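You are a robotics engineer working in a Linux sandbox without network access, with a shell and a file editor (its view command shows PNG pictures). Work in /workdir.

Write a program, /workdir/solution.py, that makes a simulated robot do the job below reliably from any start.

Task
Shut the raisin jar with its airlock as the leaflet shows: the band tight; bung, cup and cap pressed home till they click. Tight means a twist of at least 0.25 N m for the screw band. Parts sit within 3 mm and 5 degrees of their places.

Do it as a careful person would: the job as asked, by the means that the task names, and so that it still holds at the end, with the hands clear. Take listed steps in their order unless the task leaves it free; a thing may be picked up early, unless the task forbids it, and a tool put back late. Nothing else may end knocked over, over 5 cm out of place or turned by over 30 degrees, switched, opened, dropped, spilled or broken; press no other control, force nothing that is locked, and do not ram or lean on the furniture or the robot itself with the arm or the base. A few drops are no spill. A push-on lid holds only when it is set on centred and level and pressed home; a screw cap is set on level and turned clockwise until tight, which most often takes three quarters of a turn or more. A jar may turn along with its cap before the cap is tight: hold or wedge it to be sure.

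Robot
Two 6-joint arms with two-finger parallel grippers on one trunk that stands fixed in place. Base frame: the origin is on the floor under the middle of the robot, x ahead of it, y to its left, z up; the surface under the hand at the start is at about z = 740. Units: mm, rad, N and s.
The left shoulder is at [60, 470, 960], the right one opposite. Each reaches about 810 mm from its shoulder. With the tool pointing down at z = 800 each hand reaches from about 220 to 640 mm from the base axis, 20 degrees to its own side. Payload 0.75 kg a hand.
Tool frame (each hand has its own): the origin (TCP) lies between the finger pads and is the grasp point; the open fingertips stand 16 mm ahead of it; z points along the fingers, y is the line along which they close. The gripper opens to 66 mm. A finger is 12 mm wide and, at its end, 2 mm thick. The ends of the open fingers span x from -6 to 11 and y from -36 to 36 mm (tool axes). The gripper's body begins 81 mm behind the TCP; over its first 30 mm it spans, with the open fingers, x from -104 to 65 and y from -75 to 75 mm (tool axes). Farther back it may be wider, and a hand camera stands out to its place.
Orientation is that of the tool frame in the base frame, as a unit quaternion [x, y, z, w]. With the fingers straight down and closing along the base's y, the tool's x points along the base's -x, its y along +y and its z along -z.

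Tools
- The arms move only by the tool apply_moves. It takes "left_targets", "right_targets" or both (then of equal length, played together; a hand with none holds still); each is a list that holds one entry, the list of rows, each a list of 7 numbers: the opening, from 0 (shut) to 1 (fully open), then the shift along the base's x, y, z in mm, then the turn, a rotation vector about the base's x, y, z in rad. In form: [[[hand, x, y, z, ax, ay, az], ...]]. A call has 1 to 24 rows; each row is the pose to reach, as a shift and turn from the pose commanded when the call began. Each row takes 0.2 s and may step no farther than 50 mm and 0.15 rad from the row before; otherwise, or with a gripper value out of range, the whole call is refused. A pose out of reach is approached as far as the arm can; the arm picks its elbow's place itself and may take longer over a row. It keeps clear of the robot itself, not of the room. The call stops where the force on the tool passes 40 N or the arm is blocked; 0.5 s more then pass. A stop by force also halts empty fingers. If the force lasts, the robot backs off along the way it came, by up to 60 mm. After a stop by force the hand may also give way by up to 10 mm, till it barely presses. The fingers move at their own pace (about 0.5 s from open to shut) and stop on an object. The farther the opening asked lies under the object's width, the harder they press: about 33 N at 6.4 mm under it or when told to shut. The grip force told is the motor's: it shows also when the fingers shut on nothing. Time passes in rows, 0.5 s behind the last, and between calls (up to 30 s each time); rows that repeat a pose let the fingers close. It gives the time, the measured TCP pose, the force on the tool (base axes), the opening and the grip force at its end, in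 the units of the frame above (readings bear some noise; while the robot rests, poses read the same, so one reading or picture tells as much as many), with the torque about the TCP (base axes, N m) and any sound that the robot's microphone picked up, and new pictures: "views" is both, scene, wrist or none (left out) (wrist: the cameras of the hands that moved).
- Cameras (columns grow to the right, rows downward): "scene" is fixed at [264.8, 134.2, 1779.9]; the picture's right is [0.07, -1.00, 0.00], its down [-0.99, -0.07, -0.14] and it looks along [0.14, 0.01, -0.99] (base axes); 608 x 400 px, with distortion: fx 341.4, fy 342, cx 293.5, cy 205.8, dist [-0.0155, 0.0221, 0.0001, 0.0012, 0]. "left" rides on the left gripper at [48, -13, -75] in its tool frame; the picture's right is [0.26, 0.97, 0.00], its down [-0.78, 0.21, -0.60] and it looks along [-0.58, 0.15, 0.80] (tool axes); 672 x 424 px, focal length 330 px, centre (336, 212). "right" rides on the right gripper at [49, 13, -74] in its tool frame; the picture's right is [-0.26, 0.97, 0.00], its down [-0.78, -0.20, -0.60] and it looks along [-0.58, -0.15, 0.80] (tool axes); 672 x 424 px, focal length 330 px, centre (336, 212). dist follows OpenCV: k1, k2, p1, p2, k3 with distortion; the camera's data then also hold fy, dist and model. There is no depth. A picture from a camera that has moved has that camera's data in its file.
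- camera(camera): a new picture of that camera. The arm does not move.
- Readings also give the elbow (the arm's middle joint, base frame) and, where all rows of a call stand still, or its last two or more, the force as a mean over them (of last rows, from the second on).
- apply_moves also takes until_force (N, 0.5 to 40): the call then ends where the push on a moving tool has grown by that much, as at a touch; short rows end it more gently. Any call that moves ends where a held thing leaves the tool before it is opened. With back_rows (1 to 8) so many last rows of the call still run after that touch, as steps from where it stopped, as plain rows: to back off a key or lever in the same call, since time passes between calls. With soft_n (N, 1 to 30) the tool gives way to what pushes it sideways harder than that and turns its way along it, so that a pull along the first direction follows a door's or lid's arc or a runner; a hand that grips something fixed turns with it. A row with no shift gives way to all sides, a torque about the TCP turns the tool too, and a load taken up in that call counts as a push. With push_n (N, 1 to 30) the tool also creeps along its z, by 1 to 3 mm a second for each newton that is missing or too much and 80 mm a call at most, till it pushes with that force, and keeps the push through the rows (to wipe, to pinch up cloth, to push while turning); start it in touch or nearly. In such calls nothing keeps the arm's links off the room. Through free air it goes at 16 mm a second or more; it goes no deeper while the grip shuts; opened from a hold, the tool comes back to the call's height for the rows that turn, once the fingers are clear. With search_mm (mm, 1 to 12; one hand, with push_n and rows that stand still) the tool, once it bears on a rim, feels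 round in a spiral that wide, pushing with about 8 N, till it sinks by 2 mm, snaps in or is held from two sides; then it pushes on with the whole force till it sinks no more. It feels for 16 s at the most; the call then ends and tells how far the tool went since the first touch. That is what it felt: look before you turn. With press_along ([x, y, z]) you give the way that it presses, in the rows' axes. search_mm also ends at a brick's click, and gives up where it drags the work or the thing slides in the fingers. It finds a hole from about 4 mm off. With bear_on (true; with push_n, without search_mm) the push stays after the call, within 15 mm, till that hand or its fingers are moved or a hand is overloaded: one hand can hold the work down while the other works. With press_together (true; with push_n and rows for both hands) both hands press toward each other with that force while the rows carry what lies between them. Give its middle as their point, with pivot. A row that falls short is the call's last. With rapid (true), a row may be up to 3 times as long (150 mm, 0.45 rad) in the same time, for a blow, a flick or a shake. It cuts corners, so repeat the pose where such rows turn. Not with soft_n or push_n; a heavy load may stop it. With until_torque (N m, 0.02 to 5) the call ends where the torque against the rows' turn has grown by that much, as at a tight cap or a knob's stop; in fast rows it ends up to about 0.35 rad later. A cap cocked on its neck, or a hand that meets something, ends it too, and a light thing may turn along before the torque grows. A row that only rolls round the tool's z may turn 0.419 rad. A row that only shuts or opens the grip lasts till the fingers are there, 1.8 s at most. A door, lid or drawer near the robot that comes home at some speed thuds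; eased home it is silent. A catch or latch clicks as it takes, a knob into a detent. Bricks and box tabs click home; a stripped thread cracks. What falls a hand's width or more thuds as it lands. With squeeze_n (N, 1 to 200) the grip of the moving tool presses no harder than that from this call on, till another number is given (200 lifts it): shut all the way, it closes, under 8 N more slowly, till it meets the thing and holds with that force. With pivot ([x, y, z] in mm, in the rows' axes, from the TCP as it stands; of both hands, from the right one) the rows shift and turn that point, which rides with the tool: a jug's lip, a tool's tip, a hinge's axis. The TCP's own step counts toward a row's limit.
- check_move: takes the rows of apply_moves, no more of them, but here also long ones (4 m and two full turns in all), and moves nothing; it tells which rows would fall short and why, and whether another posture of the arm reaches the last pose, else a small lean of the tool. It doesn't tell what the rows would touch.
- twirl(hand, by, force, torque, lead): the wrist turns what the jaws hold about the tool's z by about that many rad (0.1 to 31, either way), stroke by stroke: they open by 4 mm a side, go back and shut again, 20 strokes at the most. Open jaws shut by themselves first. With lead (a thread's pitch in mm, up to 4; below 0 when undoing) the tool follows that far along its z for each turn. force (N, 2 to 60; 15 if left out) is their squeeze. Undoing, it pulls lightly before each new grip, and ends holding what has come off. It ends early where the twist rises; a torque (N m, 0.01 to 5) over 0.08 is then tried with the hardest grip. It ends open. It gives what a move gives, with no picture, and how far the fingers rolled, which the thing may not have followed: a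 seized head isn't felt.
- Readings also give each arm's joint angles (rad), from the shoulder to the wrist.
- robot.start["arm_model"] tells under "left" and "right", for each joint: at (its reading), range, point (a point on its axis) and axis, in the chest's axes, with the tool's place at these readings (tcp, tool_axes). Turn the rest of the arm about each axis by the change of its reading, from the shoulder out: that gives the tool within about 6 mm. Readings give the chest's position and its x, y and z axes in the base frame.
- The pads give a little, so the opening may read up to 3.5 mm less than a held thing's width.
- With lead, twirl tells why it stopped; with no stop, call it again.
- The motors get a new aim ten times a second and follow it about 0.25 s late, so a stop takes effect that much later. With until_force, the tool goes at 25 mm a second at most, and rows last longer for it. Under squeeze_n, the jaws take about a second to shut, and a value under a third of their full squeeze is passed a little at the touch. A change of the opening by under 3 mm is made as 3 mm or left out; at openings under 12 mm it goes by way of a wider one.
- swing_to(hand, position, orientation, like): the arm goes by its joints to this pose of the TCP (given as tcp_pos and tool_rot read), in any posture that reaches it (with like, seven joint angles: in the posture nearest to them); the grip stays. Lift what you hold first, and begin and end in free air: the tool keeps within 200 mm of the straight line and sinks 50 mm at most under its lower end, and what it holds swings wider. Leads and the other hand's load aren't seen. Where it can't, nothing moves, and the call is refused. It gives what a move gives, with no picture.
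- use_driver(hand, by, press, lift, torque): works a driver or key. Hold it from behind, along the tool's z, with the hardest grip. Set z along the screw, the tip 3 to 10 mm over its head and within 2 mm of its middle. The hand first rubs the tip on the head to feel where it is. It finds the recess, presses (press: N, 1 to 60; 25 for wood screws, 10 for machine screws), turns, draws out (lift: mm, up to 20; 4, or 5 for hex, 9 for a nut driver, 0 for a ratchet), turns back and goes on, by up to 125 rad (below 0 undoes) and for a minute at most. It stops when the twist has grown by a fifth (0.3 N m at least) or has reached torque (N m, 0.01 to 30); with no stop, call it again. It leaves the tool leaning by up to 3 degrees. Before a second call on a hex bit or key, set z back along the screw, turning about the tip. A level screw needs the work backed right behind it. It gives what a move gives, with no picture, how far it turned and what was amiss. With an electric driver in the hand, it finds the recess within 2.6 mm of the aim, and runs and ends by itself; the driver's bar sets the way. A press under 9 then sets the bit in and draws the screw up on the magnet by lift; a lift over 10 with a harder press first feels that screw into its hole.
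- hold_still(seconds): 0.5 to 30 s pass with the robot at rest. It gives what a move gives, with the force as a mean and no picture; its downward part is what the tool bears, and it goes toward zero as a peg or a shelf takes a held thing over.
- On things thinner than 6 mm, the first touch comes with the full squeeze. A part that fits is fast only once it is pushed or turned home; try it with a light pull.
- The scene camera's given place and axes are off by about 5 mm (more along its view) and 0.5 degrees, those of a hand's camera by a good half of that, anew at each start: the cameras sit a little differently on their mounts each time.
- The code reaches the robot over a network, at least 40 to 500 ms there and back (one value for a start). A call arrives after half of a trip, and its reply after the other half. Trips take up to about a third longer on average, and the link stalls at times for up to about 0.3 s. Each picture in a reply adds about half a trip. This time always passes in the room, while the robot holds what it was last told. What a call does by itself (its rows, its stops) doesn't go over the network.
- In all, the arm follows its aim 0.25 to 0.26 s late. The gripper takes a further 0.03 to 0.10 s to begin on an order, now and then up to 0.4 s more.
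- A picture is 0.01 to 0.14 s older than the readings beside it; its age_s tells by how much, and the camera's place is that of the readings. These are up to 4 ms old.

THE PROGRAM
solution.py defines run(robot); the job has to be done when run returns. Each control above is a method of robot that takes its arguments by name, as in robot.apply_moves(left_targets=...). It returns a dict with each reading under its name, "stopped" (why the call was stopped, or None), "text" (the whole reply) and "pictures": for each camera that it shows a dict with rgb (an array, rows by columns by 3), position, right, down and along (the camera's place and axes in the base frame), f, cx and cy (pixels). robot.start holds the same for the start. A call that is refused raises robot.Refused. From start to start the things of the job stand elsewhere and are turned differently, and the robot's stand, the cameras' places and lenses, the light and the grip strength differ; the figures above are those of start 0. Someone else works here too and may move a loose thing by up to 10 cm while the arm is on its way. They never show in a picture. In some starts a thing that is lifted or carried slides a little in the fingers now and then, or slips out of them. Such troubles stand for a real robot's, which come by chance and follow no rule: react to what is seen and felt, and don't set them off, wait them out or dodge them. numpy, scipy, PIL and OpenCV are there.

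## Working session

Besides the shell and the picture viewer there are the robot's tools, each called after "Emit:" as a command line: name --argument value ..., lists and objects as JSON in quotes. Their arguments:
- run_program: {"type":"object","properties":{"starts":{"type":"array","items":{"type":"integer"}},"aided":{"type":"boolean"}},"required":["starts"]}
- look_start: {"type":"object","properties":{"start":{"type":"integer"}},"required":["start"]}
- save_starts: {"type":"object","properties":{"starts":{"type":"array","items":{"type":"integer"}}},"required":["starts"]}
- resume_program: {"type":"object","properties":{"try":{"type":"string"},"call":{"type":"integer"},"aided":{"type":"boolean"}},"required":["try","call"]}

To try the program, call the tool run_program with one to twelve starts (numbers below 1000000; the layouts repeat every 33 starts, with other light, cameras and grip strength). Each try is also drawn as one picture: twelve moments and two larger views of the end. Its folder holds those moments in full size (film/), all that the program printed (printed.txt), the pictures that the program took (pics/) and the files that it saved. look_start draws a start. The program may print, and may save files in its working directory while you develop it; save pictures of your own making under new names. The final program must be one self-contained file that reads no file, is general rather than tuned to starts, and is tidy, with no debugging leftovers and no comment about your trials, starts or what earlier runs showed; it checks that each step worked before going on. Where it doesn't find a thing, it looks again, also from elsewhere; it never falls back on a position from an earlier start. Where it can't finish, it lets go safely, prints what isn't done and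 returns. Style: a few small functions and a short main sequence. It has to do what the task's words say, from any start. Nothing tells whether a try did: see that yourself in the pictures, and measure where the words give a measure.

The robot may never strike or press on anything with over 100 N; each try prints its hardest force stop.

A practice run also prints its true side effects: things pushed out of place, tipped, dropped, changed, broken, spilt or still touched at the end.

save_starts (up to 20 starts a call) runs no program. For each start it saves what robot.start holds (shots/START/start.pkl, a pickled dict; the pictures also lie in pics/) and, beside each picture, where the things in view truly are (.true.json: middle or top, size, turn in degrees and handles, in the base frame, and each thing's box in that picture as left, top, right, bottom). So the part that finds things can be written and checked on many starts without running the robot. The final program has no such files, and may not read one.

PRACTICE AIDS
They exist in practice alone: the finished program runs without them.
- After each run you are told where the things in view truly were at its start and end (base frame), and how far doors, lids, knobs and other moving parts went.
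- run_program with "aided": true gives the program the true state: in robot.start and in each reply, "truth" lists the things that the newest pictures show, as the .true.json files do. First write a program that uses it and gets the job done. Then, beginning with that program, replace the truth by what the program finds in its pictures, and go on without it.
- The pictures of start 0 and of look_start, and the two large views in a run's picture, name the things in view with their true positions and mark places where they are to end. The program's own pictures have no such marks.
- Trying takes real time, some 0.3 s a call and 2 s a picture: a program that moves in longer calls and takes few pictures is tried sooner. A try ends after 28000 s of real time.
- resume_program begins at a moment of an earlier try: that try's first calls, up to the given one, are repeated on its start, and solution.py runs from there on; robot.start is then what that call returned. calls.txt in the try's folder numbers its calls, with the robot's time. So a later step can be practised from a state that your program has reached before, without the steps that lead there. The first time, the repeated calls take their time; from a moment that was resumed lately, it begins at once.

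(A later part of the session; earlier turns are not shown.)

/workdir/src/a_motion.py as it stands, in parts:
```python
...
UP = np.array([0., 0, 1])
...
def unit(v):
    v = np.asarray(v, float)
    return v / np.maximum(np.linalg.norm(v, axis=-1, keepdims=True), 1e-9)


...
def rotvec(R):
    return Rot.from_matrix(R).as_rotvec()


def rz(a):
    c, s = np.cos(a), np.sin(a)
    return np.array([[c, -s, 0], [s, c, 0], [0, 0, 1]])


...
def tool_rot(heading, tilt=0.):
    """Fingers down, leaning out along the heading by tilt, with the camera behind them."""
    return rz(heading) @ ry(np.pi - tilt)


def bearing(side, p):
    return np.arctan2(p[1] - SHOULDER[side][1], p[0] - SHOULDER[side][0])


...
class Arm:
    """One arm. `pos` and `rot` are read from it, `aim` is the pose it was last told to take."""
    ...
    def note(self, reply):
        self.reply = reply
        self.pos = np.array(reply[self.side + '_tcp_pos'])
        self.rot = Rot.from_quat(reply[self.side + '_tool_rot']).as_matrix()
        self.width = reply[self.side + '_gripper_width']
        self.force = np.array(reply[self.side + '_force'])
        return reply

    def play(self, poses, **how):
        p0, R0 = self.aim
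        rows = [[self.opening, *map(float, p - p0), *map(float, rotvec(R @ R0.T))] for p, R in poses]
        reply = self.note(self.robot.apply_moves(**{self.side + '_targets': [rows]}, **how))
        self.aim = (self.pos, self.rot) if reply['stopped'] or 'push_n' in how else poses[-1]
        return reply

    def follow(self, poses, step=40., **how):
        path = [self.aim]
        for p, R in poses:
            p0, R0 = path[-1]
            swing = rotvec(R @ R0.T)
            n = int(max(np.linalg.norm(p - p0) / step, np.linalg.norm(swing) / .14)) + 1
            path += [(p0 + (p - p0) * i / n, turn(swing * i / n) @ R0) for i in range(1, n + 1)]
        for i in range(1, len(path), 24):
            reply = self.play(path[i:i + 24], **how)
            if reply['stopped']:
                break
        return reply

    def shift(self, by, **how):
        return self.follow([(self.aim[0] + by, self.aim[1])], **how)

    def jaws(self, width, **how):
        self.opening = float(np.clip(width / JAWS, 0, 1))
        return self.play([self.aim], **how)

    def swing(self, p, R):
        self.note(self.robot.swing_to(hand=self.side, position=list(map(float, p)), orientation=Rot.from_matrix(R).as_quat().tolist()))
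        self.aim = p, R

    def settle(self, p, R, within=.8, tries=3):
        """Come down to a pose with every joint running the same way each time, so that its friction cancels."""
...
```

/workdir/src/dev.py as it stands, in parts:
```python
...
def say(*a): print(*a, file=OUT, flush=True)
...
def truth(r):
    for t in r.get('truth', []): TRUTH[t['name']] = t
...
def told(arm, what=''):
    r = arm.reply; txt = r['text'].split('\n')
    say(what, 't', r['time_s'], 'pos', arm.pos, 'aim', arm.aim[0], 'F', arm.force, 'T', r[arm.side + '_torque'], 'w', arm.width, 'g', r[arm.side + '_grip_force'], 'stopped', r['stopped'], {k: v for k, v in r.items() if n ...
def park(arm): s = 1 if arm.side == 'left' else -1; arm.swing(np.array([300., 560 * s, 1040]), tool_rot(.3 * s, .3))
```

```bash
cd /workdir; for s in 0 33 66 99; do echo "#### $s"; grep -E ' left |^band' runs/014_start$s/out.txt | head -5| cut -c1-160; sed -n '/=== BAND/,$p' runs/014_start$s/out.txt | sed 's/aim \[[^]]*\]//; s/stopped None {}//' | cut -c1-260; done
```

```text
#### 0
  fit weight left weight [444.7 111.  832. ] [-2.7 -1.6] 0.58 122 | weight [442.0, 110.0, 844.0] [832.0, 855.0] yaw -177.0 tilt 0
  fit seal left seal [441.8 110.8 849.7] [-2.2 -0.5] 0.57 152 | seal [440.0, 109.0, 857.0] [852.0, 861.0] yaw -85.0 tilt 0
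  fit disc left disc [443.1 111.  853.4] [-1.7 -1.7] 0.62 281 | disc [440.0, 110.0, 866.0] [855.0, 876.0] yaw -143.0 tilt 0
  fit band left band [331.5 243.2 739.2] [-0.3 -1.9] 0.35 311 | band [331.0, 244.0, 750.0] [740.0, 761.0] yaw -72.0 tilt 0
band [441.0, 110.0, 871.0] [859.0, 882.0] yaw -77.0 tilt 1 jar [440.0, 109.0, 799.0] [740.0, 858.0] yaw 101.0 tilt 0
=== BAND
turn t 261.3 pos [440.7 109.7 873.3]  F [-2.9  1.4  6.5] T [0.21, -0.05, 0.12] w 60.1 g 33.0 
-0.878 band [440.0, 109.0, 864.0] [852.0, 876.0] yaw -127.0 tilt 2 jar [440.0, 109.0, 799.0] [740.0, 858.0] yaw 101.0 tilt 0
turn t 263.1 pos [441.  109.6 871.6]  F [-5.8  5.5  9.8] T [0.51, 0.37, 0.1] w 60.1 g 32.3 
-1.765 band [439.0, 109.0, 863.0] [852.0, 873.0] yaw -177.0 tilt 0 jar [439.0, 109.0, 799.0] [740.0, 858.0] yaw 100.0 tilt 0
turn t 264.9 pos [442.1 110.3 870.5]  F [-3.6  3.3 11. ] T [0.7, 0.13, 0.17] w 60.1 g 32.7 
-2.646 band [440.0, 111.0, 863.0] [851.0, 874.0] yaw 133.0 tilt 1 jar [440.0, 110.0, 800.0] [740.0, 859.0] yaw 100.0 tilt 1
open t 266.2 pos [440.9 109.7 861.3]  F [0.1 0.5 3.4] T [0.13, -0.01, 0.02] w 65.9 g 0.1 
band [439.0, 109.0, 862.0] [852.0, 873.0] yaw 133.0 tilt 0 jar [439.0, 109.0, 799.0] [740.0, 858.0] yaw 100.0 tilt 0
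back t 269.8 pos [440.3 112.  859.9]  F [-5.2  5.1  1.3] T [-0.1, -0.06, -0.11] w 65.9 g 0.1 
band [443.0, 142.0, 863.0] [852.0, 874.0] yaw -162.0 tilt 1 jar [444.0, 141.0, 800.0] [740.0, 859.0] yaw 143.0 tilt 1
shut t 271.4 pos [440.9 110.7 860.7]  F [-2.2  1.8  1.7] T [-0.05, 0.0, -0.01] w 0.0 g 22.8 
turn t 273.1 pos [433.9  98.3 855. ]  F [ 0.4 -6.3  9. ] T [0.3, -0.04, 0.12] w 0.0 g 23.2 
1.676 band [440.0, 147.0, 863.0] [851.0, 875.0] yaw 175.0 tilt 2 jar [439.0, 145.0, 800.0] [739.0, 862.0] yaw 137.0 tilt 2
turn t 274.9 pos [431.6  97.5 849.2]  F [-1.3 -3.9  5.8] T [0.09, 0.0, 0.11] w 0.0 g 23.1 
0.799 band [442.0, 149.0, 864.0] [851.0, 877.0] yaw -163.0 tilt 3 jar [440.0, 146.0, 801.0] [739.0, 862.0] yaw 137.0 tilt 3
turn t 276.8 pos [432.2 100.6 839.1]  F [-1.7 -3.6  5.6] T [0.24, 0.02, 0.17] w 0.0 g 23.0 
-0.079 band [457.0, 157.0, 867.0] [849.0, 884.0] yaw -158.0 tilt 10 jar [448.0, 150.0, 804.0] [738.0, 871.0] yaw 139.0 tilt 10
turn t 278.6 pos [434.9 105.  825.6]  F [-0.9 -1.1  3.1] T [0.09, -0.01, 0.09] w 0.0 g 22.9 
-0.969 band [479.0, 159.0, 867.0] [847.0, 887.0] yaw -157.0 tilt 19 jar [460.0, 151.0, 807.0] [734.0, 881.0] yaw 139.0 tilt 19
turn t 280.4 pos [433.7 103.2 813.3]  F [-2.6 -2.4  8. ] T [0.31, -0.12, 0.19] w 0.0 g 22.9 
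-1.852 band [480.0, 160.0, 867.0] [847.0, 887.0] yaw -155.0 tilt 19 jar [461.0, 151.0, 807.0] [734.0, 881.0] yaw 141.0 tilt 19
turn t 282.2 pos [439.  108.3 805.6]  F [ 0.2 -0.4  2.4] T [-0.07, 0.0, 0.11] w 0.0 g 23.1 
-2.737 band [608.0, 161.0, 779.0] [747.0, 812.0] yaw -61.0 tilt 91 jar [544.0, 158.0, 780.0] [724.0, 837.0] yaw 93.0 tilt 91
open t 283.8 pos [438.1 109.7 803.9]  F [-2.4  2.1  2. ] T [-0.1, -0.02, 0.01] w 65.8 g 0.0 
band [606.0, 177.0, 780.0] [740.0, 820.0] yaw 93.0 tilt 90 jar [543.0, 173.0, 780.0] [733.0, 826.0] yaw 93.0 tilt 90
back t 287.6 pos [436.5 110.4 800.7]  F [-2.7  2.3  1. ] T [-0.06, -0.08, -0.05] w 65.8 g 0.0 
band [606.0, 178.0, 780.0] [739.0, 820.0] yaw 93.0 tilt 90 jar [542.0, 174.0, 780.0] [734.0, 825.0] yaw 93.0 tilt 90
shut t 289.2 pos [435.4 110.8 800.9]  F [-3.2  3.4  0.6] T [-0.06, -0.07, -0.11] w 0.0 g 25.9 
turn t 290.7 pos [436.9 110.8 788.1]  F [-2.8  1.4  2. ] T [-0.01, 0.02, 0.12] w 0.0 g 25.8 
1.574 band [606.0, 178.0, 780.0] [739.0, 820.0] yaw 93.0 tilt 90 jar [542.0, 174.0, 780.0] [734.0, 825.0] yaw 93.0 tilt 90
turn t 292.5 pos [434.2 110.1 769.4]  F [-7.6  5.3  2.3] T [-0.03, -0.09, 0.08] w 0.0 g 25.6 
0.682 band [606.0, 178.0, 780.0] [739.0, 820.0] yaw 93.0 tilt 90 jar [542.0, 174.0, 780.0] [734.0, 825.0] yaw 93.0 tilt 90
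turn t 294.3 pos [432.3 110.9 753.9]  F [-6.8  5.7  5.2] T [0.1, 0.02, 0.06] w 0.0 g 25.5 
-0.215 band [606.0, 178.0, 780.0] [739.0, 820.0] yaw 93.0 tilt 90 jar [542.0, 174.0, 780.0] [734.0, 825.0] yaw 93.0 tilt 90
turn t 296.1 pos [431.  109.4 754.2]  F [-13.3  11.6  16.2] T [0.14, -0.08, 0.18] w 0.0 g 25.1 
-1.107 band [606.0, 178.0, 780.0] [739.0, 820.0] yaw 93.0 tilt 90 jar [542.0, 174.0, 780.0] [734.0, 825.0] yaw 93.0 tilt 90
turn t 297.9 pos [430.3 111.4 754.8]  F [-13.1  11.4  11.1] T [0.01, -0.1, 0.15] w 0.0 g 26.0 
-2.004 band [606.0, 178.0, 780.0] [739.0, 820.0] yaw 93.0 tilt 90 jar [542.0, 174.0, 780.0] [734.0, 825.0] yaw 93.0 tilt 90
turn t 299.7 pos [434.  113.5 754.7]  F [-8.9  5.4 11.1] T [0.61, -0.91, 0.53] w 0.0 g 25.6 
-2.909 band [606.0, 177.0, 780.0] [739.0, 820.0] yaw 93.0 tilt 90 jar [542.0, 174.0, 780.0] [733.0, 826.0] yaw 93.0 tilt 90
open t 301.3 pos [424.1  88.9 759.8]  F [-5.8 -3.2  8.2] T [-0.11, -0.11, -0.04] w 64.5 g 0.1 
band [606.0, 178.0, 780.0] [739.0, 820.0] yaw 93.0 tilt 90 jar [542.0, 174.0, 780.0] [734.0, 825.0] yaw 93.0 tilt 90
back t 304.9 pos [425.4  84.9 759.9]  F [  4.  -10.1   6.8] T [-0.16, -0.16, -0.34] w 65.7 g 0.0 
band [602.0, 167.0, 780.0] [739.0, 820.0] yaw 76.0 tilt 90 jar [541.0, 183.0, 780.0] [734.0, 825.0] yaw 76.0 tilt 90
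shut t 306.5 pos [436.9 106.7 753.3]  F [ 3.1 -1.1  3.8] T [0.06, 0.02, -0.18] w 0.0 g 24.9 
out t 309.6 pos [416.2 103.7 802. ]  F [-0.9  0.4 -4.4] T [-0.12, -0.05, -0.08] w 65.9 g 0.0 stopped None {'stops so far': '1, the hardest at 40 N'}
  fit band left band [602. 167. 739.] [0. 0.] 0 0 | band [602.0, 167.0, 780.0] [739.0, 820.0] yaw 76.0 tilt 90
jar [541.0, 183.0, 780.0] [734.0, 825.0] yaw 76.0 tilt 90
#### 33
  fit weight left weight [441.4 109.7 831.3] [-2.1 -1.9] 0.47 181 | weight [441.0, 110.0, 844.0] [832.0, 855.0] yaw -172.0 tilt 0
  fit seal left seal [440.  112.8 849.8] [-1.9  0.3] 0.62 146 | seal [439.0, 111.0, 857.0] [852.0, 861.0] yaw -99.0 tilt 0
  fit disc left disc [442.1 112.  853.4] [-1.7 -1.9] 0.58 273 | disc [440.0, 111.0, 866.0] [855.0, 876.0] yaw -142.0 tilt 0
  fit band left band [333.3 242.7 738.9] [-0.5 -2.4] 0.38 315 | band [334.0, 243.0, 750.0] [740.0, 761.0] yaw -70.0 tilt 0
band [441.0, 112.0, 863.0] [852.0, 875.0] yaw -74.0 tilt 1 jar [440.0, 111.0, 800.0] [740.0, 859.0] yaw 101.0 tilt 1
=== BAND
twirl t 259.6 pos [449.4 116.1 875.9]  F [ 1.6 -1.2  4.7] T [0.2, 0.06, 0.11] w 60.1 g 21.7 stopped the arm has no room for the strokes {'fingers rolled': 2.88, 'strokes': 5}
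band [444.0, 118.0, 862.0] [851.0, 872.0] yaw 124.0 tilt 0 jar [444.0, 117.0, 799.0] [740.0, 858.0] yaw 63.0 tilt 0
twirl t 319.2 pos [456.6 121.4 887.1]  F [0.7 1.  0.4] T [0.02, -0.15, 0.07] w 0.0 g 15.9 stopped the grip shut on nothing {'fingers rolled': 0.401, 'strokes': 2}
band [442.0, 118.0, 862.0] [851.0, 872.0] yaw 112.0 tilt 0 jar [442.0, 118.0, 799.0] [740.0, 858.0] yaw 63.0 tilt 0
twirl t 321.4 pos [456.6 121.5 887.1]  F [1.  0.5 0.2] T [-0.03, -0.14, 0.07] w 0.0 g 15.6 stopped the jaws are shut, and hold nothing {'fingers rolled': 0.0, 'strokes': 0}
band [442.0, 118.0, 862.0] [851.0, 872.0] yaw 112.0 tilt 0 jar [442.0, 119.0, 799.0] [740.0, 858.0] yaw 63.0 tilt 0
out t 324.6 pos [451.9 118.4 929. ]  F [ 0.3  0.3 -3.8] T [-0.03, -0.09, 0.12] w 65.7 g 0.1 
  fit band left band [445.3 121.2 849.6] [-3.1 -2.6] 0.41 311 | band [442.0, 119.0, 861.0] [851.0, 872.0] yaw 109.0 tilt 0
jar [442.0, 119.0, 799.0] [740.0, 858.0] yaw 63.0 tilt 0
#### 66
  fit weight left weight [434.4  80.1 831.3] [-1.6 -2. ] 0.42 179 | weight [433.0, 80.0, 844.0] [832.0, 855.0] yaw -141.0 tilt 0
  fit seal left seal [434.6  83.4 849.2] [-1.5 -1. ] 0.58 154 | seal [433.0, 81.0, 857.0] [852.0, 861.0] yaw 0.0 tilt 0
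  fit disc left disc [437.6  85.1 856.3] [-6.2 -5.4] 0.37 279 | disc [434.0, 83.0, 870.0] [855.0, 885.0] yaw -144.0 tilt 8
  fit band left band [328.9 245.3 738.4] [-1.4 -1.7] 0.51 173 | band [331.0, 251.0, 750.0] [740.0, 761.0] yaw -134.0 tilt 0
band [433.0, 83.0, 864.0] [852.0, 875.0] yaw -143.0 tilt 1 jar [433.0, 82.0, 800.0] [740.0, 860.0] yaw 101.0 tilt 1
=== BAND
turn t 296.9 pos [433.9  80.9 871.5]  F [-3.   2.8 15.1] T [0.11, 0.22, 0.13] w 59.8 g 32.9 
-0.883 band [433.0, 80.0, 863.0] [852.0, 875.0] yaw 166.0 tilt 1 jar [432.0, 81.0, 800.0] [739.0, 860.0] yaw 97.0 tilt 1
turn t 299.5 pos [436.3  83.1 868.5]  F [-1.5  1.5 21.8] T [0.44, 0.44, 0.14] w 60.0 g 32.7 
-1.761 band [434.0, 83.0, 862.0] [851.0, 872.0] yaw 116.0 tilt 0 jar [434.0, 83.0, 799.0] [740.0, 858.0] yaw 92.0 tilt 0
turn t 302.0 pos [436.9  81.9 865. ]  F [-0.1  0.1 17.2] T [0.4, 0.12, 0.13] w 60.2 g 32.6 
-2.644 band [434.0, 83.0, 861.0] [851.0, 872.0] yaw 65.0 tilt 0 jar [434.0, 83.0, 799.0] [740.0, 858.0] yaw 92.0 tilt 0
open t 303.9 pos [435.1  83.5 850.7]  F [-3.5  3.   5.1] T [-0.21, -0.1, 0.06] w 65.9 g 0.1 
band [434.0, 83.0, 861.0] [851.0, 872.0] yaw 65.0 tilt 0 jar [434.0, 83.0, 799.0] [740.0, 858.0] yaw 92.0 tilt 0
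back t 308.2 pos [440.2  92.8 846.9]  F [-2.6  5.6  2.7] T [-0.09, 0.04, -0.19] w 65.8 g 0.0 
band [372.0, 47.0, 864.0] [850.0, 878.0] yaw 142.0 tilt 5 jar [373.0, 52.0, 802.0] [739.0, 864.0] yaw 171.0 tilt 5
shut t 310.5 pos [432.9  85.7 846.1]  F [-4.9  5.   1.2] T [-0.03, -0.06, -0.11] w 0.0 g 24.9 
turn t 312.3 pos [434.9  83.7 825.3]  F [ 0.9 -1.5  2.1] T [0.04, 0.09, 0.1] w 0.0 g 24.9 
1.689 band [375.0, 58.0, 861.0] [851.0, 872.0] yaw 141.0 tilt 0 jar [375.0, 58.0, 799.0] [740.0, 858.0] yaw 171.0 tilt 0
turn t 314.8 pos [433.7  82.1 801.1]  F [0.6 0.  3.3] T [0.1, 0.1, 0.06] w 0.0 g 24.5 
0.801 band [375.0, 58.0, 861.0] [851.0, 872.0] yaw 141.0 tilt 0 jar [375.0, 58.0, 799.0] [740.0, 858.0] yaw 171.0 tilt 0
turn t 317.3 pos [442.8  81.8 797. ]  F [-0.8  3.9 16.1] T [0.24, 0.92, 0.16] w 0.0 g 24.7 
-0.086 band [380.0, 97.0, 866.0] [842.0, 890.0] yaw 114.0 tilt 19 jar [373.0, 79.0, 807.0] [738.0, 877.0] yaw 156.0 tilt 19
turn t 320.0 pos [444.8  87.2 782.7]  F [ 5.4  0.1 15.2] T [0.32, 1.26, 0.01] w 0.0 g 24.4 
-0.956 band [400.0, 148.0, 850.0] [812.0, 888.0] yaw 98.0 tilt 46 jar [377.0, 109.0, 807.0] [730.0, 883.0] yaw 138.0 tilt 46
turn t 322.6 pos [434.7  81.2 761.2]  F [-2.8  1.7  4.6] T [0.17, 0.21, 0.17] w 0.0 g 24.6 
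-1.831 band [437.0, 194.0, 780.0] [736.0, 823.0] yaw 144.0 tilt 90 jar [401.0, 144.0, 780.0] [734.0, 825.0] yaw 144.0 tilt 90
turn t 325.1 pos [435.8  81.6 754. ]  F [-8.2  9.6 22. ] T [-0.05, -0.19, 0.21] w 0.0 g 24.8 
-2.707 band [438.0, 194.0, 780.0] [736.0, 823.0] yaw 141.0 tilt 90 jar [399.0, 146.0, 780.0] [734.0, 825.0] yaw 141.0 tilt 90
open t 327.4 pos [425.4  56.3 756.5]  F [-5.5 -3.4 14.7] T [0.17, -0.07, 0.08] w 64.7 g 0.1 
band [436.0, 197.0, 780.0] [737.0, 823.0] yaw 142.0 tilt 90 jar [397.0, 148.0, 780.0] [733.0, 826.0] yaw 142.0 tilt 90
back t 331.8 pos [468.2 107.9 754.4]  F [ 0.8 10.7 18.8] T [0.36, -0.67, 0.09] w 66.0 g 0.2 
band [398.0, 228.0, 780.0] [736.0, 823.0] yaw -41.0 tilt 90 jar [358.0, 181.0, 780.0] [734.0, 825.0] yaw 139.0 tilt 90
shut t 334.1 pos [463.8  98.8 754.3]  F [ 1.7  8.7 16.8] T [0.04, -0.14, 0.06] w 0.0 g 25.8 
turn t 335.9 pos [459.9  96.3 754.3]  F [-5.3 11.9 21.7] T [-0.03, 0.0, 0.19] w 0.0 g 26.2 
1.604 band [398.0, 228.0, 780.0] [736.0, 823.0] yaw -41.0 tilt 90 jar [358.0, 181.0, 780.0] [734.0, 825.0] yaw 139.0 tilt 90
turn t 338.4 pos [457.9  92.4 754.6]  F [ 2.1  3.8 19.5] T [0.15, 0.26, 0.09] w 0.0 g 25.8 
0.74 band [398.0, 228.0, 780.0] [736.0, 823.0] yaw -41.0 tilt 90 jar [358.0, 181.0, 780.0] [734.0, 825.0] yaw 139.0 tilt 90
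turn t 340.9 pos [452.3  84.4 754.8]  F [-0.4  5.3 20.5] T [0.05, 0.11, 0.14] w 0.0 g 26.0 
-0.122 band [398.0, 228.0, 780.0] [736.0, 823.0] yaw -41.0 tilt 90 jar [358.0, 181.0, 780.0] [734.0, 825.0] yaw 139.0 tilt 90
turn t 343.4 pos [446.   80.  754.6]  F [-0.1  0.2 23. ] T [0.2, 0.24, 0.24] w 0.0 g 26.1 
-0.977 band [398.0, 228.0, 780.0] [736.0, 823.0] yaw -41.0 tilt 90 jar [358.0, 181.0, 780.0] [734.0, 825.0] yaw 139.0 tilt 90
turn t 345.9 pos [446.8  77.4 754.8]  F [ 3.  -2.1 19.4] T [0.06, 0.19, 0.14] w 0.0 g 25.8 
-1.836 band [398.0, 228.0, 780.0] [736.0, 823.0] yaw -41.0 tilt 90 jar [358.0, 181.0, 780.0] [734.0, 825.0] yaw 139.0 tilt 90
turn t 348.5 pos [445.8  74.4 755. ]  F [ 0.8 -3.3 21.3] T [0.02, 0.19, 0.19] w 0.0 g 25.9 
-2.69 band [398.0, 228.0, 780.0] [736.0, 823.0] yaw -41.0 tilt 90 jar [358.0, 181.0, 780.0] [734.0, 825.0] yaw 139.0 tilt 90
open t 350.6 pos [455.7  98.3 756.9]  F [-0.7 -0.7 -0.5] T [-0.01, 0.09, 0.01] w 45.6 g 0.1 stopped stopped in row 1 (left hand): the force on the tool passed its limit at 44 N (the readings are from after the stop); the commanded pose is now the measured one 
band [398.0, 228.0, 780.0] [736.0, 823.0] yaw -41.0 tilt 90 jar [358.0, 181.0, 780.0] [734.0, 825.0] yaw 139.0 tilt 90
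back t 354.9 pos [461.7 103.9 756.7]  F [ 5.8 -2.   4.1] T [-0.02, 0.23, -0.25] w 65.9 g 0.0 stopped None {'stops so far': '1, the hardest at 44 N'}
band [398.0, 228.0, 780.0] [736.0, 823.0] yaw -41.0 tilt 90 jar [358.0, 181.0, 780.0] [734.0, 825.0] yaw 139.0 tilt 90
shut t 357.2 pos [458.  100.5 755.5]  F [ 3.1 -3.  -1.3] T [0.05, 0.02, -0.05] w 0.0 g 23.6 stopped None {'stops so far': '1, the hardest at 44 N'}
out t 361.1 pos [456.2 103.  800.3]  F [-0.4 -0.3 -4. ] T [-0.01, -0.09, 0.05] w 66.0 g 0.0 stopped None {'stops so far': '1, the hardest at 44 N'}
  fit band left band [394.  230.3 741.8] [ 0.  -1.4] 0.19 327 | band [398.0, 228.0, 780.0] [736.0, 823.0] yaw -41.0 tilt 90
jar [358.0, 181.0, 780.0] [734.0, 825.0] yaw 139.0 tilt 90
#### 99
  fit weight left weight [443.6 110.6 832.5] [-1.9 -2.9] 0.42 179 | weight [442.0, 111.0, 844.0] [832.0, 855.0] yaw -168.0 tilt 0
  fit seal left seal [442.9 111.4 851.1] [-1.1  0.3] 0.59 141 | seal [441.0, 109.0, 857.0] [852.0, 861.0] yaw -97.0 tilt 0
  fit disc left disc [443.8 111.3 854.5] [-1.7 -1.7] 0.56 275 | disc [440.0, 110.0, 866.0] [855.0, 876.0] yaw -142.0 tilt 0
  fit band left band [334.6 243.3 740.6] [-0.5 -2.3] 0.37 304 | band [334.0, 244.0, 750.0] [740.0, 761.0] yaw -70.0 tilt 0
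band [442.0, 111.0, 870.0] [859.0, 882.0] yaw -75.0 tilt 2 jar [441.0, 110.0, 799.0] [740.0, 858.0] yaw 101.0 tilt 0
=== BAND
turn t 274.2 pos [440.7 110.6 884.2]  F [-6.5  6.1 -1.4] T [-0.03, -0.08, 0.07] w 60.0 g 33.3 
-0.892 band [440.0, 110.0, 874.0] [862.0, 886.0] yaw -125.0 tilt 3 jar [441.0, 110.0, 799.0] [740.0, 858.0] yaw 101.0 tilt 0
turn t 276.3 pos [440.6 110.6 887. ]  F [-8.   7.7 -0.8] T [-0.07, -0.03, 0.07] w 60.0 g 32.8 
-1.775 band [439.0, 110.0, 877.0] [863.0, 890.0] yaw -176.0 tilt 4 jar [441.0, 110.0, 799.0] [740.0, 858.0] yaw 101.0 tilt 0
turn t 278.3 pos [443.8 112.6 887.9]  F [-8.2  6.7  0.3] T [-0.03, 0.05, 0.08] w 60.0 g 32.3 
-2.642 band [442.0, 113.0, 877.0] [863.0, 891.0] yaw 134.0 tilt 5 jar [441.0, 110.0, 799.0] [740.0, 858.0] yaw 101.0 tilt 0
open t 280.0 pos [443.9 112.4 887.9]  F [-8.5  8.   0.6] T [-0.06, -0.03, 0.11] w 66.0 g 0.1 
band [443.0, 115.0, 867.0] [842.0, 893.0] yaw 140.0 tilt 24 jar [441.0, 110.0, 799.0] [740.0, 858.0] yaw 101.0 tilt 0
back t 283.9 pos [437.2 105.  889. ]  F [-8.4  7.5 -0.7] T [-0.05, -0.08, -0.09] w 66.0 g 0.0 
band [465.0, 91.0, 873.0] [843.0, 903.0] yaw -145.0 tilt 39 jar [462.0, 72.0, 805.0] [736.0, 874.0] yaw 169.0 tilt 12
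shut t 285.8 pos [440.6 108.8 887.6]  F [-5.1  4.6 -0.6] T [0.0, -0.04, -0.01] w 0.0 g 25.7 
turn t 287.4 pos [443.1 110.2 879.4]  F [ 8.3 -8.7 -1.8] T [0.05, -0.01, 0.05] w 0.0 g 25.9 
1.7 band [445.0, 64.0, 865.0] [833.0, 898.0] yaw -143.0 tilt 37 jar [453.0, 58.0, 799.0] [740.0, 858.0] yaw 170.0 tilt 0
turn t 289.4 pos [442.  109.  877.6]  F [ 9.2 -9.6 -1.4] T [0.08, 0.0, 0.09] w 0.0 g 25.5 
0.819 band [445.0, 64.0, 865.0] [833.0, 898.0] yaw -143.0 tilt 37 jar [453.0, 58.0, 799.0] [740.0, 858.0] yaw 170.0 tilt 0
turn t 291.6 pos [441.5 107.9 877.8]  F [ 9.1 -9.2 -1.2] T [0.08, -0.01, 0.06] w 0.0 g 25.5 
-0.079 band [445.0, 64.0, 865.0] [833.0, 898.0] yaw -143.0 tilt 37 jar [453.0, 58.0, 799.0] [740.0, 858.0] yaw 170.0 tilt 0
turn t 293.9 pos [439.6 109.5 880.6]  F [-3.9  4.1 -2.3] T [-0.08, -0.06, 0.1] w 0.0 g 25.0 
-0.972 band [445.0, 64.0, 865.0] [833.0, 898.0] yaw -143.0 tilt 37 jar [453.0, 58.0, 799.0] [740.0, 858.0] yaw 170.0 tilt 0
turn t 295.9 pos [439.4 109.6 886.2]  F [-9.   7.1 -1.1] T [-0.03, -0.06, 0.03] w 0.0 g 25.5 
-1.854 band [445.0, 64.0, 865.0] [833.0, 898.0] yaw -143.0 tilt 37 jar [453.0, 58.0, 799.0] [740.0, 858.0] yaw 170.0 tilt 0
turn t 298.0 pos [443.4 112.6 887.5]  F [-7.1  6.6  0.6] T [0.01, 0.08, 0.08] w 0.0 g 25.3 
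-2.723 band [445.0, 64.0, 865.0] [833.0, 898.0] yaw -143.0 tilt 37 jar [453.0, 58.0, 799.0] [740.0, 858.0] yaw 170.0 tilt 0
open t 299.8 pos [443.5 112.4 887.5]  F [-7.5  7.1 -0.8] T [-0.01, -0.05, 0.06] w 66.0 g 0.0 
band [445.0, 64.0, 865.0] [833.0, 898.0] yaw -143.0 tilt 37 jar [453.0, 58.0, 799.0] [740.0, 858.0] yaw 170.0 tilt 0
back t 303.8 pos [440.7 109.8 887.8]  F [-8.2  8.9 -0.4] T [-0.04, -0.07, -0.12] w 66.0 g 0.1 
band [451.0, 61.0, 863.0] [852.0, 873.0] yaw 94.0 tilt 0 jar [451.0, 61.0, 799.0] [740.0, 858.0] yaw 164.0 tilt 0
shut t 305.6 pos [440.8 109.8 887.7]  F [-8.4  8.  -0.4] T [-0.06, -0.12, -0.08] w 0.0 g 25.9 
turn t 307.2 pos [443.5 111.2 878.6]  F [ 9.2 -8.6 -1.7] T [0.06, 0.08, 0.05] w 0.0 g 25.6 
1.625 band [451.0, 61.0, 863.0] [852.0, 873.0] yaw 94.0 tilt 0 jar [451.0, 61.0, 799.0] [740.0, 858.0] yaw 164.0 tilt 0
turn t 309.2 pos [442.  110.4 876.8]  F [ 9.9 -9.5 -1.4] T [0.05, 0.03, 0.08] w 0.0 g 25.5 
0.742 band [451.0, 61.0, 863.0] [852.0, 873.0] yaw 94.0 tilt 0 jar [451.0, 61.0, 799.0] [740.0, 858.0] yaw 164.0 tilt 0
turn t 311.3 pos [440.6 109.  878.1]  F [ 7.3 -8.3 -0.7] T [0.13, 0.04, 0.05] w 0.0 g 25.5 
-0.157 band [451.0, 61.0, 863.0] [852.0, 873.0] yaw 94.0 tilt 0 jar [451.0, 61.0, 799.0] [740.0, 858.0] yaw 164.0 tilt 0
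turn t 313.6 pos [439.9 110.  883.2]  F [-1.3  0.  -0.6] T [0.07, 0.03, 0.07] w 0.0 g 26.1 
-1.056 band [451.0, 61.0, 863.0] [852.0, 873.0] yaw 94.0 tilt 0 jar [451.0, 61.0, 799.0] [740.0, 858.0] yaw 164.0 tilt 0
turn t 315.6 pos [440.9 109.8 887.2]  F [-9.5  6.4 -0.8] T [-0.01, -0.01, 0.11] w 0.0 g 25.5 
-1.937 band [451.0, 61.0, 863.0] [852.0, 873.0] yaw 94.0 tilt 0 jar [451.0, 61.0, 799.0] [740.0, 858.0] yaw 164.0 tilt 0
turn t 317.6 pos [443.3 112.7 888.3]  F [-7.2  8.3 -1. ] T [-0.12, 0.0, 0.11] w 0.0 g 25.8 
-2.803 band [451.0, 61.0, 863.0] [852.0, 873.0] yaw 94.0 tilt 0 jar [451.0, 61.0, 799.0] [740.0, 858.0] yaw 164.0 tilt 0
open t 319.4 pos [443.4 111.9 888.4]  F [-2.3  2.7  1.2] T [0.09, 0.06, 0.07] w 66.0 g 0.1 
band [451.0, 61.0, 863.0] [852.0, 873.0] yaw 94.0 tilt 0 jar [451.0, 61.0, 799.0] [740.0, 858.0] yaw 164.0 tilt 0
back t 323.5 pos [442.2 111.5 888.4]  F [-5.2  5.8  0.5] T [0.05, -0.02, -0.06] w 66.0 g 0.0 
band [404.0, 199.0, 780.0] [739.0, 820.0] yaw -136.0 tilt 90 jar [448.0, 153.0, 780.0] [723.0, 836.0] yaw -136.0 tilt 90
shut t 325.4 pos [442.1 111.5 888.5]  F [-5.9  6.5  0. ] T [0.07, 0.0, -0.02] w 0.0 g 25.3 
out t 328.8 pos [442.5 110.8 930.5]  F [-1.   0.8 -4.2] T [-0.03, -0.08, 0.05] w 66.0 g 0.1 
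  fit band left band [414.3 202.  723.3] [ 0.5 -0.8] 0.23 329 | band [404.0, 199.0, 780.0] [739.0, 820.0] yaw -136.0 tilt 90
jar [448.0, 153.0, 780.0] [723.0, 836.0] yaw -136.0 tilt 90
```

```bash
cd /workdir
python3 - <<'E'
s=open('src/a_motion.py').read()
old=s[s.index("    def play(self"):s.index("    def follow(self")]
new='''    def play(self, poses, **how):
        (p0, R0), before = self.aim, self.pos
        rows = [[self.opening, *map(float, p - p0), *map(float, rotvec(R @ R0.T))] for p, R in poses]
        reply = self.note(self.robot.apply_moves(**{self.side + '_targets': [rows]}, **how))
        self.aim = poses[-1]
        if "row's line" in (reply['stopped'] or ''):
            way = unit(poses[-1][0] - p0)
            self.aim = p0 + way * ((self.pos - before) @ way), R0
        elif reply['stopped']:
            self.aim = self.pos, self.rot
        return reply

'''
s=s.replace(old,new); open('src/a_motion.py','w').write(s)
E
cat > src/e5.py <<'E'
CALLS = []
_note = Arm.note
def main(robot):
    a, b = Arm(robot, 'left'), Arm(robot, 'right'); park(b); truth(robot.start)
    def rec(tag): CALLS.append(dict(tag=tag, aim=a.aim, pos=a.pos, rot=a.rot, F=a.force, T=a.reply['left_torque'], j=a.reply['left_joint angles']))
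    rng = np.random.default_rng(0)
    for p in ([400., 200, 920], [330., 60, 800], [420., 120, 990]):
        p = np.array(p); R = tool_rot(bearing('left', p), .1 if p[2] > 950 else 0); a.swing(p + UP * (0 if p[2] > 900 else 120), R); rec('swing')
        for k in range(12):
            t = p + rng.normal(size=3) * [1.5, 1.5, 0]; a.settle(t, R, tries=1); rec('settle')
            r = rz(bearing('left', p)).T; say('settle', r @ (a.pos - t), a.lag * 1000, np.degrees(r @ rotvec(a.rot @ R.T)))
        p0 = a.pos; a.shift(-UP * 15, step=3); say('descent', r @ (a.pos - p0)); rec('desc')
        if p[2] > 900:
            p0 = a.pos; pp, RR = a.aim; a.play([(pp, RR @ rz(.4 * i)) for i in range(1, 7)]); say('roll', r @ (a.pos - p0), a.force, a.reply['left_torque']); rec('roll')
            a.play([(pp, RR @ rz(2.4 - .4 * i)) for i in range(1, 13)]); say('roll', r @ (a.pos - p0), a.force, a.reply['left_torque']); rec('roll')
            a.play([(pp, RR @ rz(-2.4 + .4 * i)) for i in range(1, 7)]); say('roll', r @ (a.pos - p0), a.force, a.reply['left_torque']); rec('roll')
        a.shift(UP * 15)
    p = np.array([400., 220, 775]); R = tool_rot(bearing('left', p)); a.follow([(p + UP * 150, R)]); a.jaws(0); a.settle(p, R); rec('t'); r = rz(bearing('left', p)).T
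    a.shift(-UP * 30, step=3, until_force=4); rec('touch'); told(a, 'touch')
    for k in range(7): a.shift(-UP * 4); rec('push'); say('push', r @ (a.pos - p), r @ (a.aim[0] - p), r @ a.force)
    for k in range(10): a.shift(UP * 4); rec('push'); say('back', r @ (a.pos - p), r @ (a.aim[0] - p), r @ a.force)
    a.shift(UP * 60); pickle.dump(CALLS, open('calls.pkl', 'wb'))
E
cat src/a_motion.py src/b_plan.py src/dev.py src/e2lib.py src/e5.py > solution.py
```

```text
(no output)
```

Emit:
run_program --starts '[0,33]' --aided true

```text
start 0: the program ran to its end; ended at 110 s after 76 calls; force stops 1, the hardest at 45 N; side effects: none; picture: runs/015_start0/film.png
truly, at the start (base frame, mm): raisin jar middle [509.0, 94.0, 799.0], turned 101.0 degrees; stoneware weight middle [362.0, 124.0, 752.0], turned -160.0 degrees; jar seal middle [485.0, 224.0, 745.0], turned 19.0 degrees; lid disc middle [282.0, 154.0, 750.0], turned -154.0 degrees; airlock bell middle [602.0, 130.0, 755.0], turned 21.0 degrees; screw band middle [438.0, -36.0, 750.0], turned -87.0 degrees; bored bung middle [283.0, 54.0, 749.0], turned -125.0 degrees; airlock cup middle [618.0, -35.0, 756.0], turned -40.0 degrees; vent cap middle [349.0, 0.0, 746.0], turned 78.0 degrees; airlock block middle [540.0, -70.0, 750.0], turned -90.0 degrees; dried starter pack middle [335.0, 375.0, 748.0], turned -4.0 degrees; salt pack middle [445.0, 375.0, 748.0], turned 5.0 degrees; malt tin middle [545.0, 380.0, 748.0], turned -90.0 degrees; brown mailer right inner wall middle [401.0, 479.0, 741.0], turned to -0.0 degrees (shut 90.0, open 0.0); brown mailer right wall top middle [401.0, 512.0, 741.0], turned to -0.0 degrees (shut 90.0, open 0.0)
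truly, at the end (base frame, mm): raisin jar middle [509.0, 94.0, 799.0], turned 101.0 degrees; stoneware weight middle [362.0, 124.0, 752.0], turned -160.0 degrees; jar seal middle [485.0, 224.0, 745.0], turned 19.0 degrees; lid disc middle [282.0, 154.0, 750.0], turned -154.0 degrees; airlock bell middle [602.0, 130.0, 755.0], turned 21.0 degrees; screw band middle [438.0, -36.0, 750.0], turned -87.0 degrees; bored bung middle [283.0, 54.0, 749.0], turned -125.0 degrees; airlock cup middle [618.0, -35.0, 756.0], turned -40.0 degrees; vent cap middle [349.0, 0.0, 746.0], turned 78.0 degrees; salt pack middle [445.0, 375.0, 748.0], turned 5.0 degrees; dried starter pack middle [335.0, 375.0, 748.0], turned -4.0 degrees; malt tin middle [545.0, 380.0, 748.0], turned -90.0 degrees; brown mailer right inner wall middle [401.0, 479.0, 741.0], turned to -0.0 degrees (shut 90.0, open 0.0); brown mailer right wall top middle [401.0, 512.0, 741.0], turned to -0.0 degrees (shut 90.0, open 0.0); airlock block middle [540.0, -70.0, 750.0], turned -90.0 degrees; brown mailer right outer wall middle [401.0, 546.0, 741.0], turned to -0.0 degrees (shut 90.0, open 0.0)
truly, parts that move: brown mailer right inner wall turns from 90 (shut) to 0 (open) degrees: -0 at the start, -0 to -0 on the way, -0 at the end; brown mailer right wall top turns from 90 (shut) to 0 (open) degrees: -0 at the start, -0 to -0 on the way, -0 at the end; brown mailer right outer wall turns from 90 (shut) to 0 (open) degrees: -0 at the start, -0 to -0 on the way, -0 at the end

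start 33: the program ran to its end; ended at 100 s after 76 calls; force stops 1, the hardest at 40 N; side effects: none; picture: runs/015_start33/film.png
truly, at the start (base frame, mm): raisin jar middle [509.0, 94.0, 799.0], turned 101.0 degrees; stoneware weight middle [362.0, 124.0, 752.0], turned -160.0 degrees; jar seal middle [485.0, 224.0, 745.0], turned 19.0 degrees; lid disc middle [282.0, 154.0, 750.0], turned -154.0 degrees; airlock bell middle [602.0, 130.0, 755.0], turned 21.0 degrees; screw band middle [438.0, -36.0, 750.0], turned -87.0 degrees; bored bung middle [283.0, 54.0, 749.0], turned -125.0 degrees; airlock cup middle [618.0, -35.0, 756.0], turned -40.0 degrees; vent cap middle [349.0, 0.0, 746.0], turned 78.0 degrees; salt pack middle [445.0, 375.0, 748.0], turned 5.0 degrees; dried starter pack middle [335.0, 375.0, 748.0], turned -4.0 degrees; malt tin middle [545.0, 380.0, 748.0], turned -90.0 degrees; brown mailer right inner wall middle [401.0, 479.0, 741.0], turned to -0.0 degrees (shut 90.0, open 0.0); brown mailer right wall top middle [401.0, 512.0, 741.0], turned to -0.0 degrees (shut 90.0, open 0.0); airlock block middle [540.0, -70.0, 750.0], turned -90.0 degrees; brown mailer right outer wall middle [401.0, 546.0, 741.0], turned to -0.0 degrees (shut 90.0, open 0.0)
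truly, at the end (base frame, mm): raisin jar middle [509.0, 94.0, 799.0], turned 101.0 degrees; stoneware weight middle [362.0, 124.0, 752.0], turned -160.0 degrees; jar seal middle [485.0, 224.0, 745.0], turned 19.0 degrees; lid disc middle [282.0, 154.0, 750.0], turned -154.0 degrees; airlock bell middle [602.0, 130.0, 755.0], turned 21.0 degrees; screw band middle [438.0, -36.0, 750.0], turned -87.0 degrees; bored bung middle [283.0, 54.0, 749.0], turned -125.0 degrees; airlock cup middle [618.0, -35.0, 756.0], turned -40.0 degrees; vent cap middle [349.0, 0.0, 746.0], turned 78.0 degrees; salt pack middle [445.0, 375.0, 748.0], turned 5.0 degrees; dried starter pack middle [335.0, 375.0, 748.0], turned -4.0 degrees; malt tin middle [545.0, 380.0, 748.0], turned -90.0 degrees; brown mailer right inner wall middle [401.0, 479.0, 741.0], turned to -0.0 degrees (shut 90.0, open 0.0); brown mailer right wall top middle [401.0, 512.0, 741.0], turned to -0.0 degrees (shut 90.0, open 0.0); airlock block middle [540.0, -70.0, 750.0], turned -90.0 degrees; brown mailer right outer wall middle [401.0, 546.0, 741.0], turned to -0.0 degrees (shut 90.0, open 0.0)
truly, parts that move: brown mailer right inner wall turns from 90 (shut) to 0 (open) degrees: -0 at the start, -0 to -0 on the way, -0 at the end; brown mailer right wall top turns from 90 (shut) to 0 (open) degrees: -0 at the start, -0 to -0 on the way, -0 at the end; brown mailer right outer wall turns from 90 (shut) to 0 (open) degrees: -0 at the start, -0 to -0 on the way, -0 at the end
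```

```bash
cd /workdir && cut -c1-130 runs/015_start0/out.txt; grep -v settle runs/015_start33/out.txt | cut -c1-100 | head -12
```

```text
settle [ 2.1 -1.2  1.3] [-7.9  9.3 -0.5 -2.9  2.  -6.4] [ 0.  -0.4  0. ]
settle [-1.9  2.5  1.3] [-2.8 -0.5  9.8 -1.5 -2.5 -2.2] [ 0.1 -0.2  0. ]
settle [ 0.5  0.  -0.5] [-4.5  2.6  6.8  2.5 -1.3 -5.7] [0.2 0.1 0. ]
settle [0.  0.3 1.3] [-1.7  1.5  4.  -2.2  3.3  0.1] [-0.3  0.  -0.1]
settle [-0.2 -1.1 -0.8] [-3.1  2.7  4.9 -4.9  2.3 -5.2] [-0.1  0.1  0.3]
settle [0.4 0.6 0.1] [-1.7  3.9  2.8 -4.9  3.3 -6.8] [-0.   0.   0.2]
settle [-0.7  0.2  0.1] [-4.  -1.  10.   1.2 -3.3 -5.3] [ 0.3 -0.2 -0.3]
settle [ 0.2 -0.6 -1. ] [-5.7  3.5  6.6  1.8  0.  -5.8] [ 0.   0.3 -0.1]
settle [ 0.3 -1.  -1. ] [ -5.6   7.1   4.5  -3.6   0.9 -10.5] [-0.3  0.1  0.4]
settle [0.2 0.1 1.4] [-5.6  4.8  3.1 -2.9  2.7 -4.9] [ 0.  -0.1 -0.3]
settle [-1.3  0.1  0. ] [-4.5  0.2 10.1 -4.9 -0.4 -3.6] [-0.1 -0.   0. ]
settle [2.4 1.8 0.7] [-1.2  7.2 -3.1 -2.9  6.5 -1.4] [0.1 0.  0. ]
descent [ -0.7   0.2 -15.9]
roll [-1.   0.6 -2.7] [-0.8 -0.3  0.8] [-0.05, -0.05, 0.06]
roll [-1.8  0.8 -3.7] [-2.4  2.6  0.4] [-0.05, -0.05, -0.07]
roll [-0.7  1.1 -3.7] [ 2.7 -0.6  1.9] [-0.02, 0.13, 0.08]
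settle [-1.3 -2.5 -0.1] [-4.9  5.1  1.3 -7.2  6.8 -1.3] [-0.2  0.1 -0.1]
settle [-0.9  1.7 -3. ] [-3.5  6.9  9.5 -0.9 -4.9 -4.5] [ 0.3 -0.1  0.1]
settle [-0.3  0.4  0.8] [-0.8  4.4 11.2 -6.1 -4.1 -2.1] [-0.3 -0.   0.2]
settle [1.1 1.  1.4] [-0.2  3.7  7.  -1.8 -1.9 -2.3] [ 0.2 -0.1 -0.1]
settle [ 1.  -2.2 -0.2] [-3.3  8.6 -1.5 -6.1  4.4  0.1] [-0.2  0.1 -0.2]
settle [-1.   0.5  1. ] [-3.6  5.   1.4 -1.9  7.  -5.4] [0.2 0.1 0.2]
settle [ 0.3  0.9 -2.4] [-3.3  8.9  3.4  2.4 -1.5 -5.9] [ 0.2 -0.1 -0.1]
settle [-0.9 -1.5  0.6] [-3.2  4.1 10.3 -7.  -5.6 -3.9] [-0.5 -0.1  0.2]
settle [0.3 0.4 0.4] [-4.3  4.3  8.4 -1.7 -3.7 -3.5] [ 0.3  0.  -0.2]
settle [ 1.1  2.3 -0.8] [ 2.2  9.   2.4 -7.  -2.6  0.9] [-0.3 -0.   0.3]
settle [ 0.4 -1.   1.1] [-1.2  9.4 -2.6 -2.9  3.9 -3.1] [ 0.2  0.1 -0.1]
settle [ 1.  -1.4 -0.1] [-3.6 10.9 -5.1 -3.8  2.2 -3.6] [-0.  -0.2 -0.1]
descent [ -2.1   0.2 -14.5]
settle [-1.1  0.8  0.7] [-1.1  9.8 -5.8 -6.2  8.2  0. ] [-0.1  0.2 -0.1]
settle [-0.4 -0.2  0. ] [-2.   9.  -4.7 -4.6  9.  -7.3] [0.1 0.1 0.4]
settle [-0.9 -1.6 -0.1] [-6.1  4.9  2.2 -2.4  5.4 -6.3] [ 0.1 -0.  -0.3]
settle [ 0.9  1.  -0.9] [-3.9  9.  -1.4 -3.   5.4 -7.6] [-0.   0.   0.2]
settle [ 0.1  0.7 -1.3] [-2.8  7.   6.4 -2.3 -3.7 -5.8] [ 0.1 -0.2 -0. ]
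settle [-2.  -1.  -0.4] [-4.8  3.1 13.7 -2.5 -2.2 -5. ] [-0.   0.3 -0.2]
settle [ 0.6 -2.6  2.5] [-11.7   1.5   8.2   2.1   0.5 -17.9] [ 0.2 -0.3  0.3]
settle [ 0.5  3.3 -2.2] [-1.8  4.1 11.4 -6.2 -5.2 -1.8] [-0.4 -0.  -0.3]
settle [-0.3 -1.   0.9] [-5.3  4.2  8.1 -2.5 -0.1 -9.2] [0.2 0.1 0.2]
settle [-1.   0.5  1.7] [ -4.4  -1.2  11.1  -2.4   0.8 -10.1] [ 0.  -0.1  0.1]
settle [ 1.3  0.6 -3.1] [-4.   7.6  7.1 -0.4 -0.1 -2.7] [ 0.2  0.2 -0.4]
settle [0.9 0.4 1.8] [-1.7  8.4 -0.1 -4.1  3.3 -1.8] [-0.2 -0.2  0.1]
descent [ -0.1   0.1 -15.7]
roll [-0.6  0.6 -2.5] [-0.5  0.2  1.5] [0.0, -0.03, 0.04]
roll [-1.5  1.  -4.3] [-3.6  2.9 -1.2] [-0.06, -0.02, -0.03]
roll [-1.   1.4 -4.1] [0.3 0.2 0.8] [0.03, -0.06, 0.07]
touch t 93.3 pos [400.3 221.9 755. ] aim [403.  221.7 758.6] F [-0.6 -0.5  1.7] T [-0.01, -0.06, 0.01] w 0.0 g 25.6 stopped stoppe
push [ -0.8   1.8 -20. ] [  1.4   3.1 -20.4] [-2.3 -0.1  7.3]
push [ -0.7   1.8 -20.1] [  1.4   3.1 -24.4] [-3.8 -0.4 14.7]
push [ -0.7   2.  -20.2] [  1.4   3.1 -28.4] [-7.6  0.2 22.8]
push [ -0.6   2.  -20.2] [  1.4   3.1 -32.4] [-12.7   0.2  29. ]
push [ -0.5   2.1 -20.2] [  1.4   3.1 -36.4] [-13.3   0.8  35.4]
push [  0.1  -0.7 -19.9] [  0.1  -0.7 -19.9] [0.6 0.2 0.1]
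push [  0.8   0.6 -19.9] [  0.1  -0.7 -23.9] [ 1.3 -0.4  7.5]
back [  0.7   0.7 -19.9] [  0.1  -0.7 -19.9] [ 1.3 -0.8  2.1]
back [ -1.3   0.7 -19.6] [  0.1  -0.7 -15.9] [ 1.8  0.8 -3. ]
back [ -3.2   0.6 -18.9] [  0.1  -0.7 -11.9] [ 2.5 -0.3 -4.3]
back [ -3.5   1.2 -15.1] [ 0.1 -0.7 -7.9] [ 1.4  0.1 -4.2]
back [ -3.5   1.1 -10.5] [ 0.1 -0.7 -3.9] [ 3.3 -0.7 -4.5]
back [-2.9  1.2 -5.7] [ 0.1 -0.7  0.1] [ 5.4 -0.6 -5. ]
back [-4.1  1.1 -3.2] [ 0.1 -0.7  4.1] [ 2.  -0.4 -4.5]
back [-4.5  1.   0.9] [ 0.1 -0.7  8.1] [ 1.9  0.1 -4.5]
back [-4.6  1.2  4.2] [ 0.1 -0.7 12.1] [ 1.1  0.2 -4.3]
back [-5.   0.9  8.1] [ 0.1 -0.7 16.1] [-1.1 -0.  -4.5]
descent [ -0.1   0.4 -15. ]
roll [-0.7  0.5 -3.9] [ 2.5 -1.8  0.8] [0.1, 0.03, 0.06]
roll [-2.2  0.7 -4.7] [-0.9  0.   0.3] [-0.04, -0.05, -0.03]
roll [-2.1  0.5 -4.8] [-2.2  0.9  1. ] [0.03, -0.09, 0.04]
descent [ -0.7   0.6 -14.5]
descent [ -0.5   0.5 -16.3]
roll [-0.6 -0.1 -1.5] [-0.7  0.5  1.6] [-0.05, -0.03, 0.11]
roll [-1.3 -0.1 -3.5] [-2.6  2.5  0.1] [0.12, 0.03, -0.1]
roll [-1.3  0.2 -3.6] [-4.5  3.6 -1. ] [-0.09, -0.03, 0.1]
touch t 85.6 pos [398.9 220.3 754.8] aim [402.4 219.7 757.8] F [-1.5  1.5 -0.2] T [-0.04, -0.13, 0.0
push [ -0.9  -0.6 -20.3] [  2.1   1.1 -21.2] [-7.8  0.3  4.9]
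push [ -0.9  -0.4 -20.4] [  2.1   1.1 -25.2] [-9.4  0.1 13.2]
```

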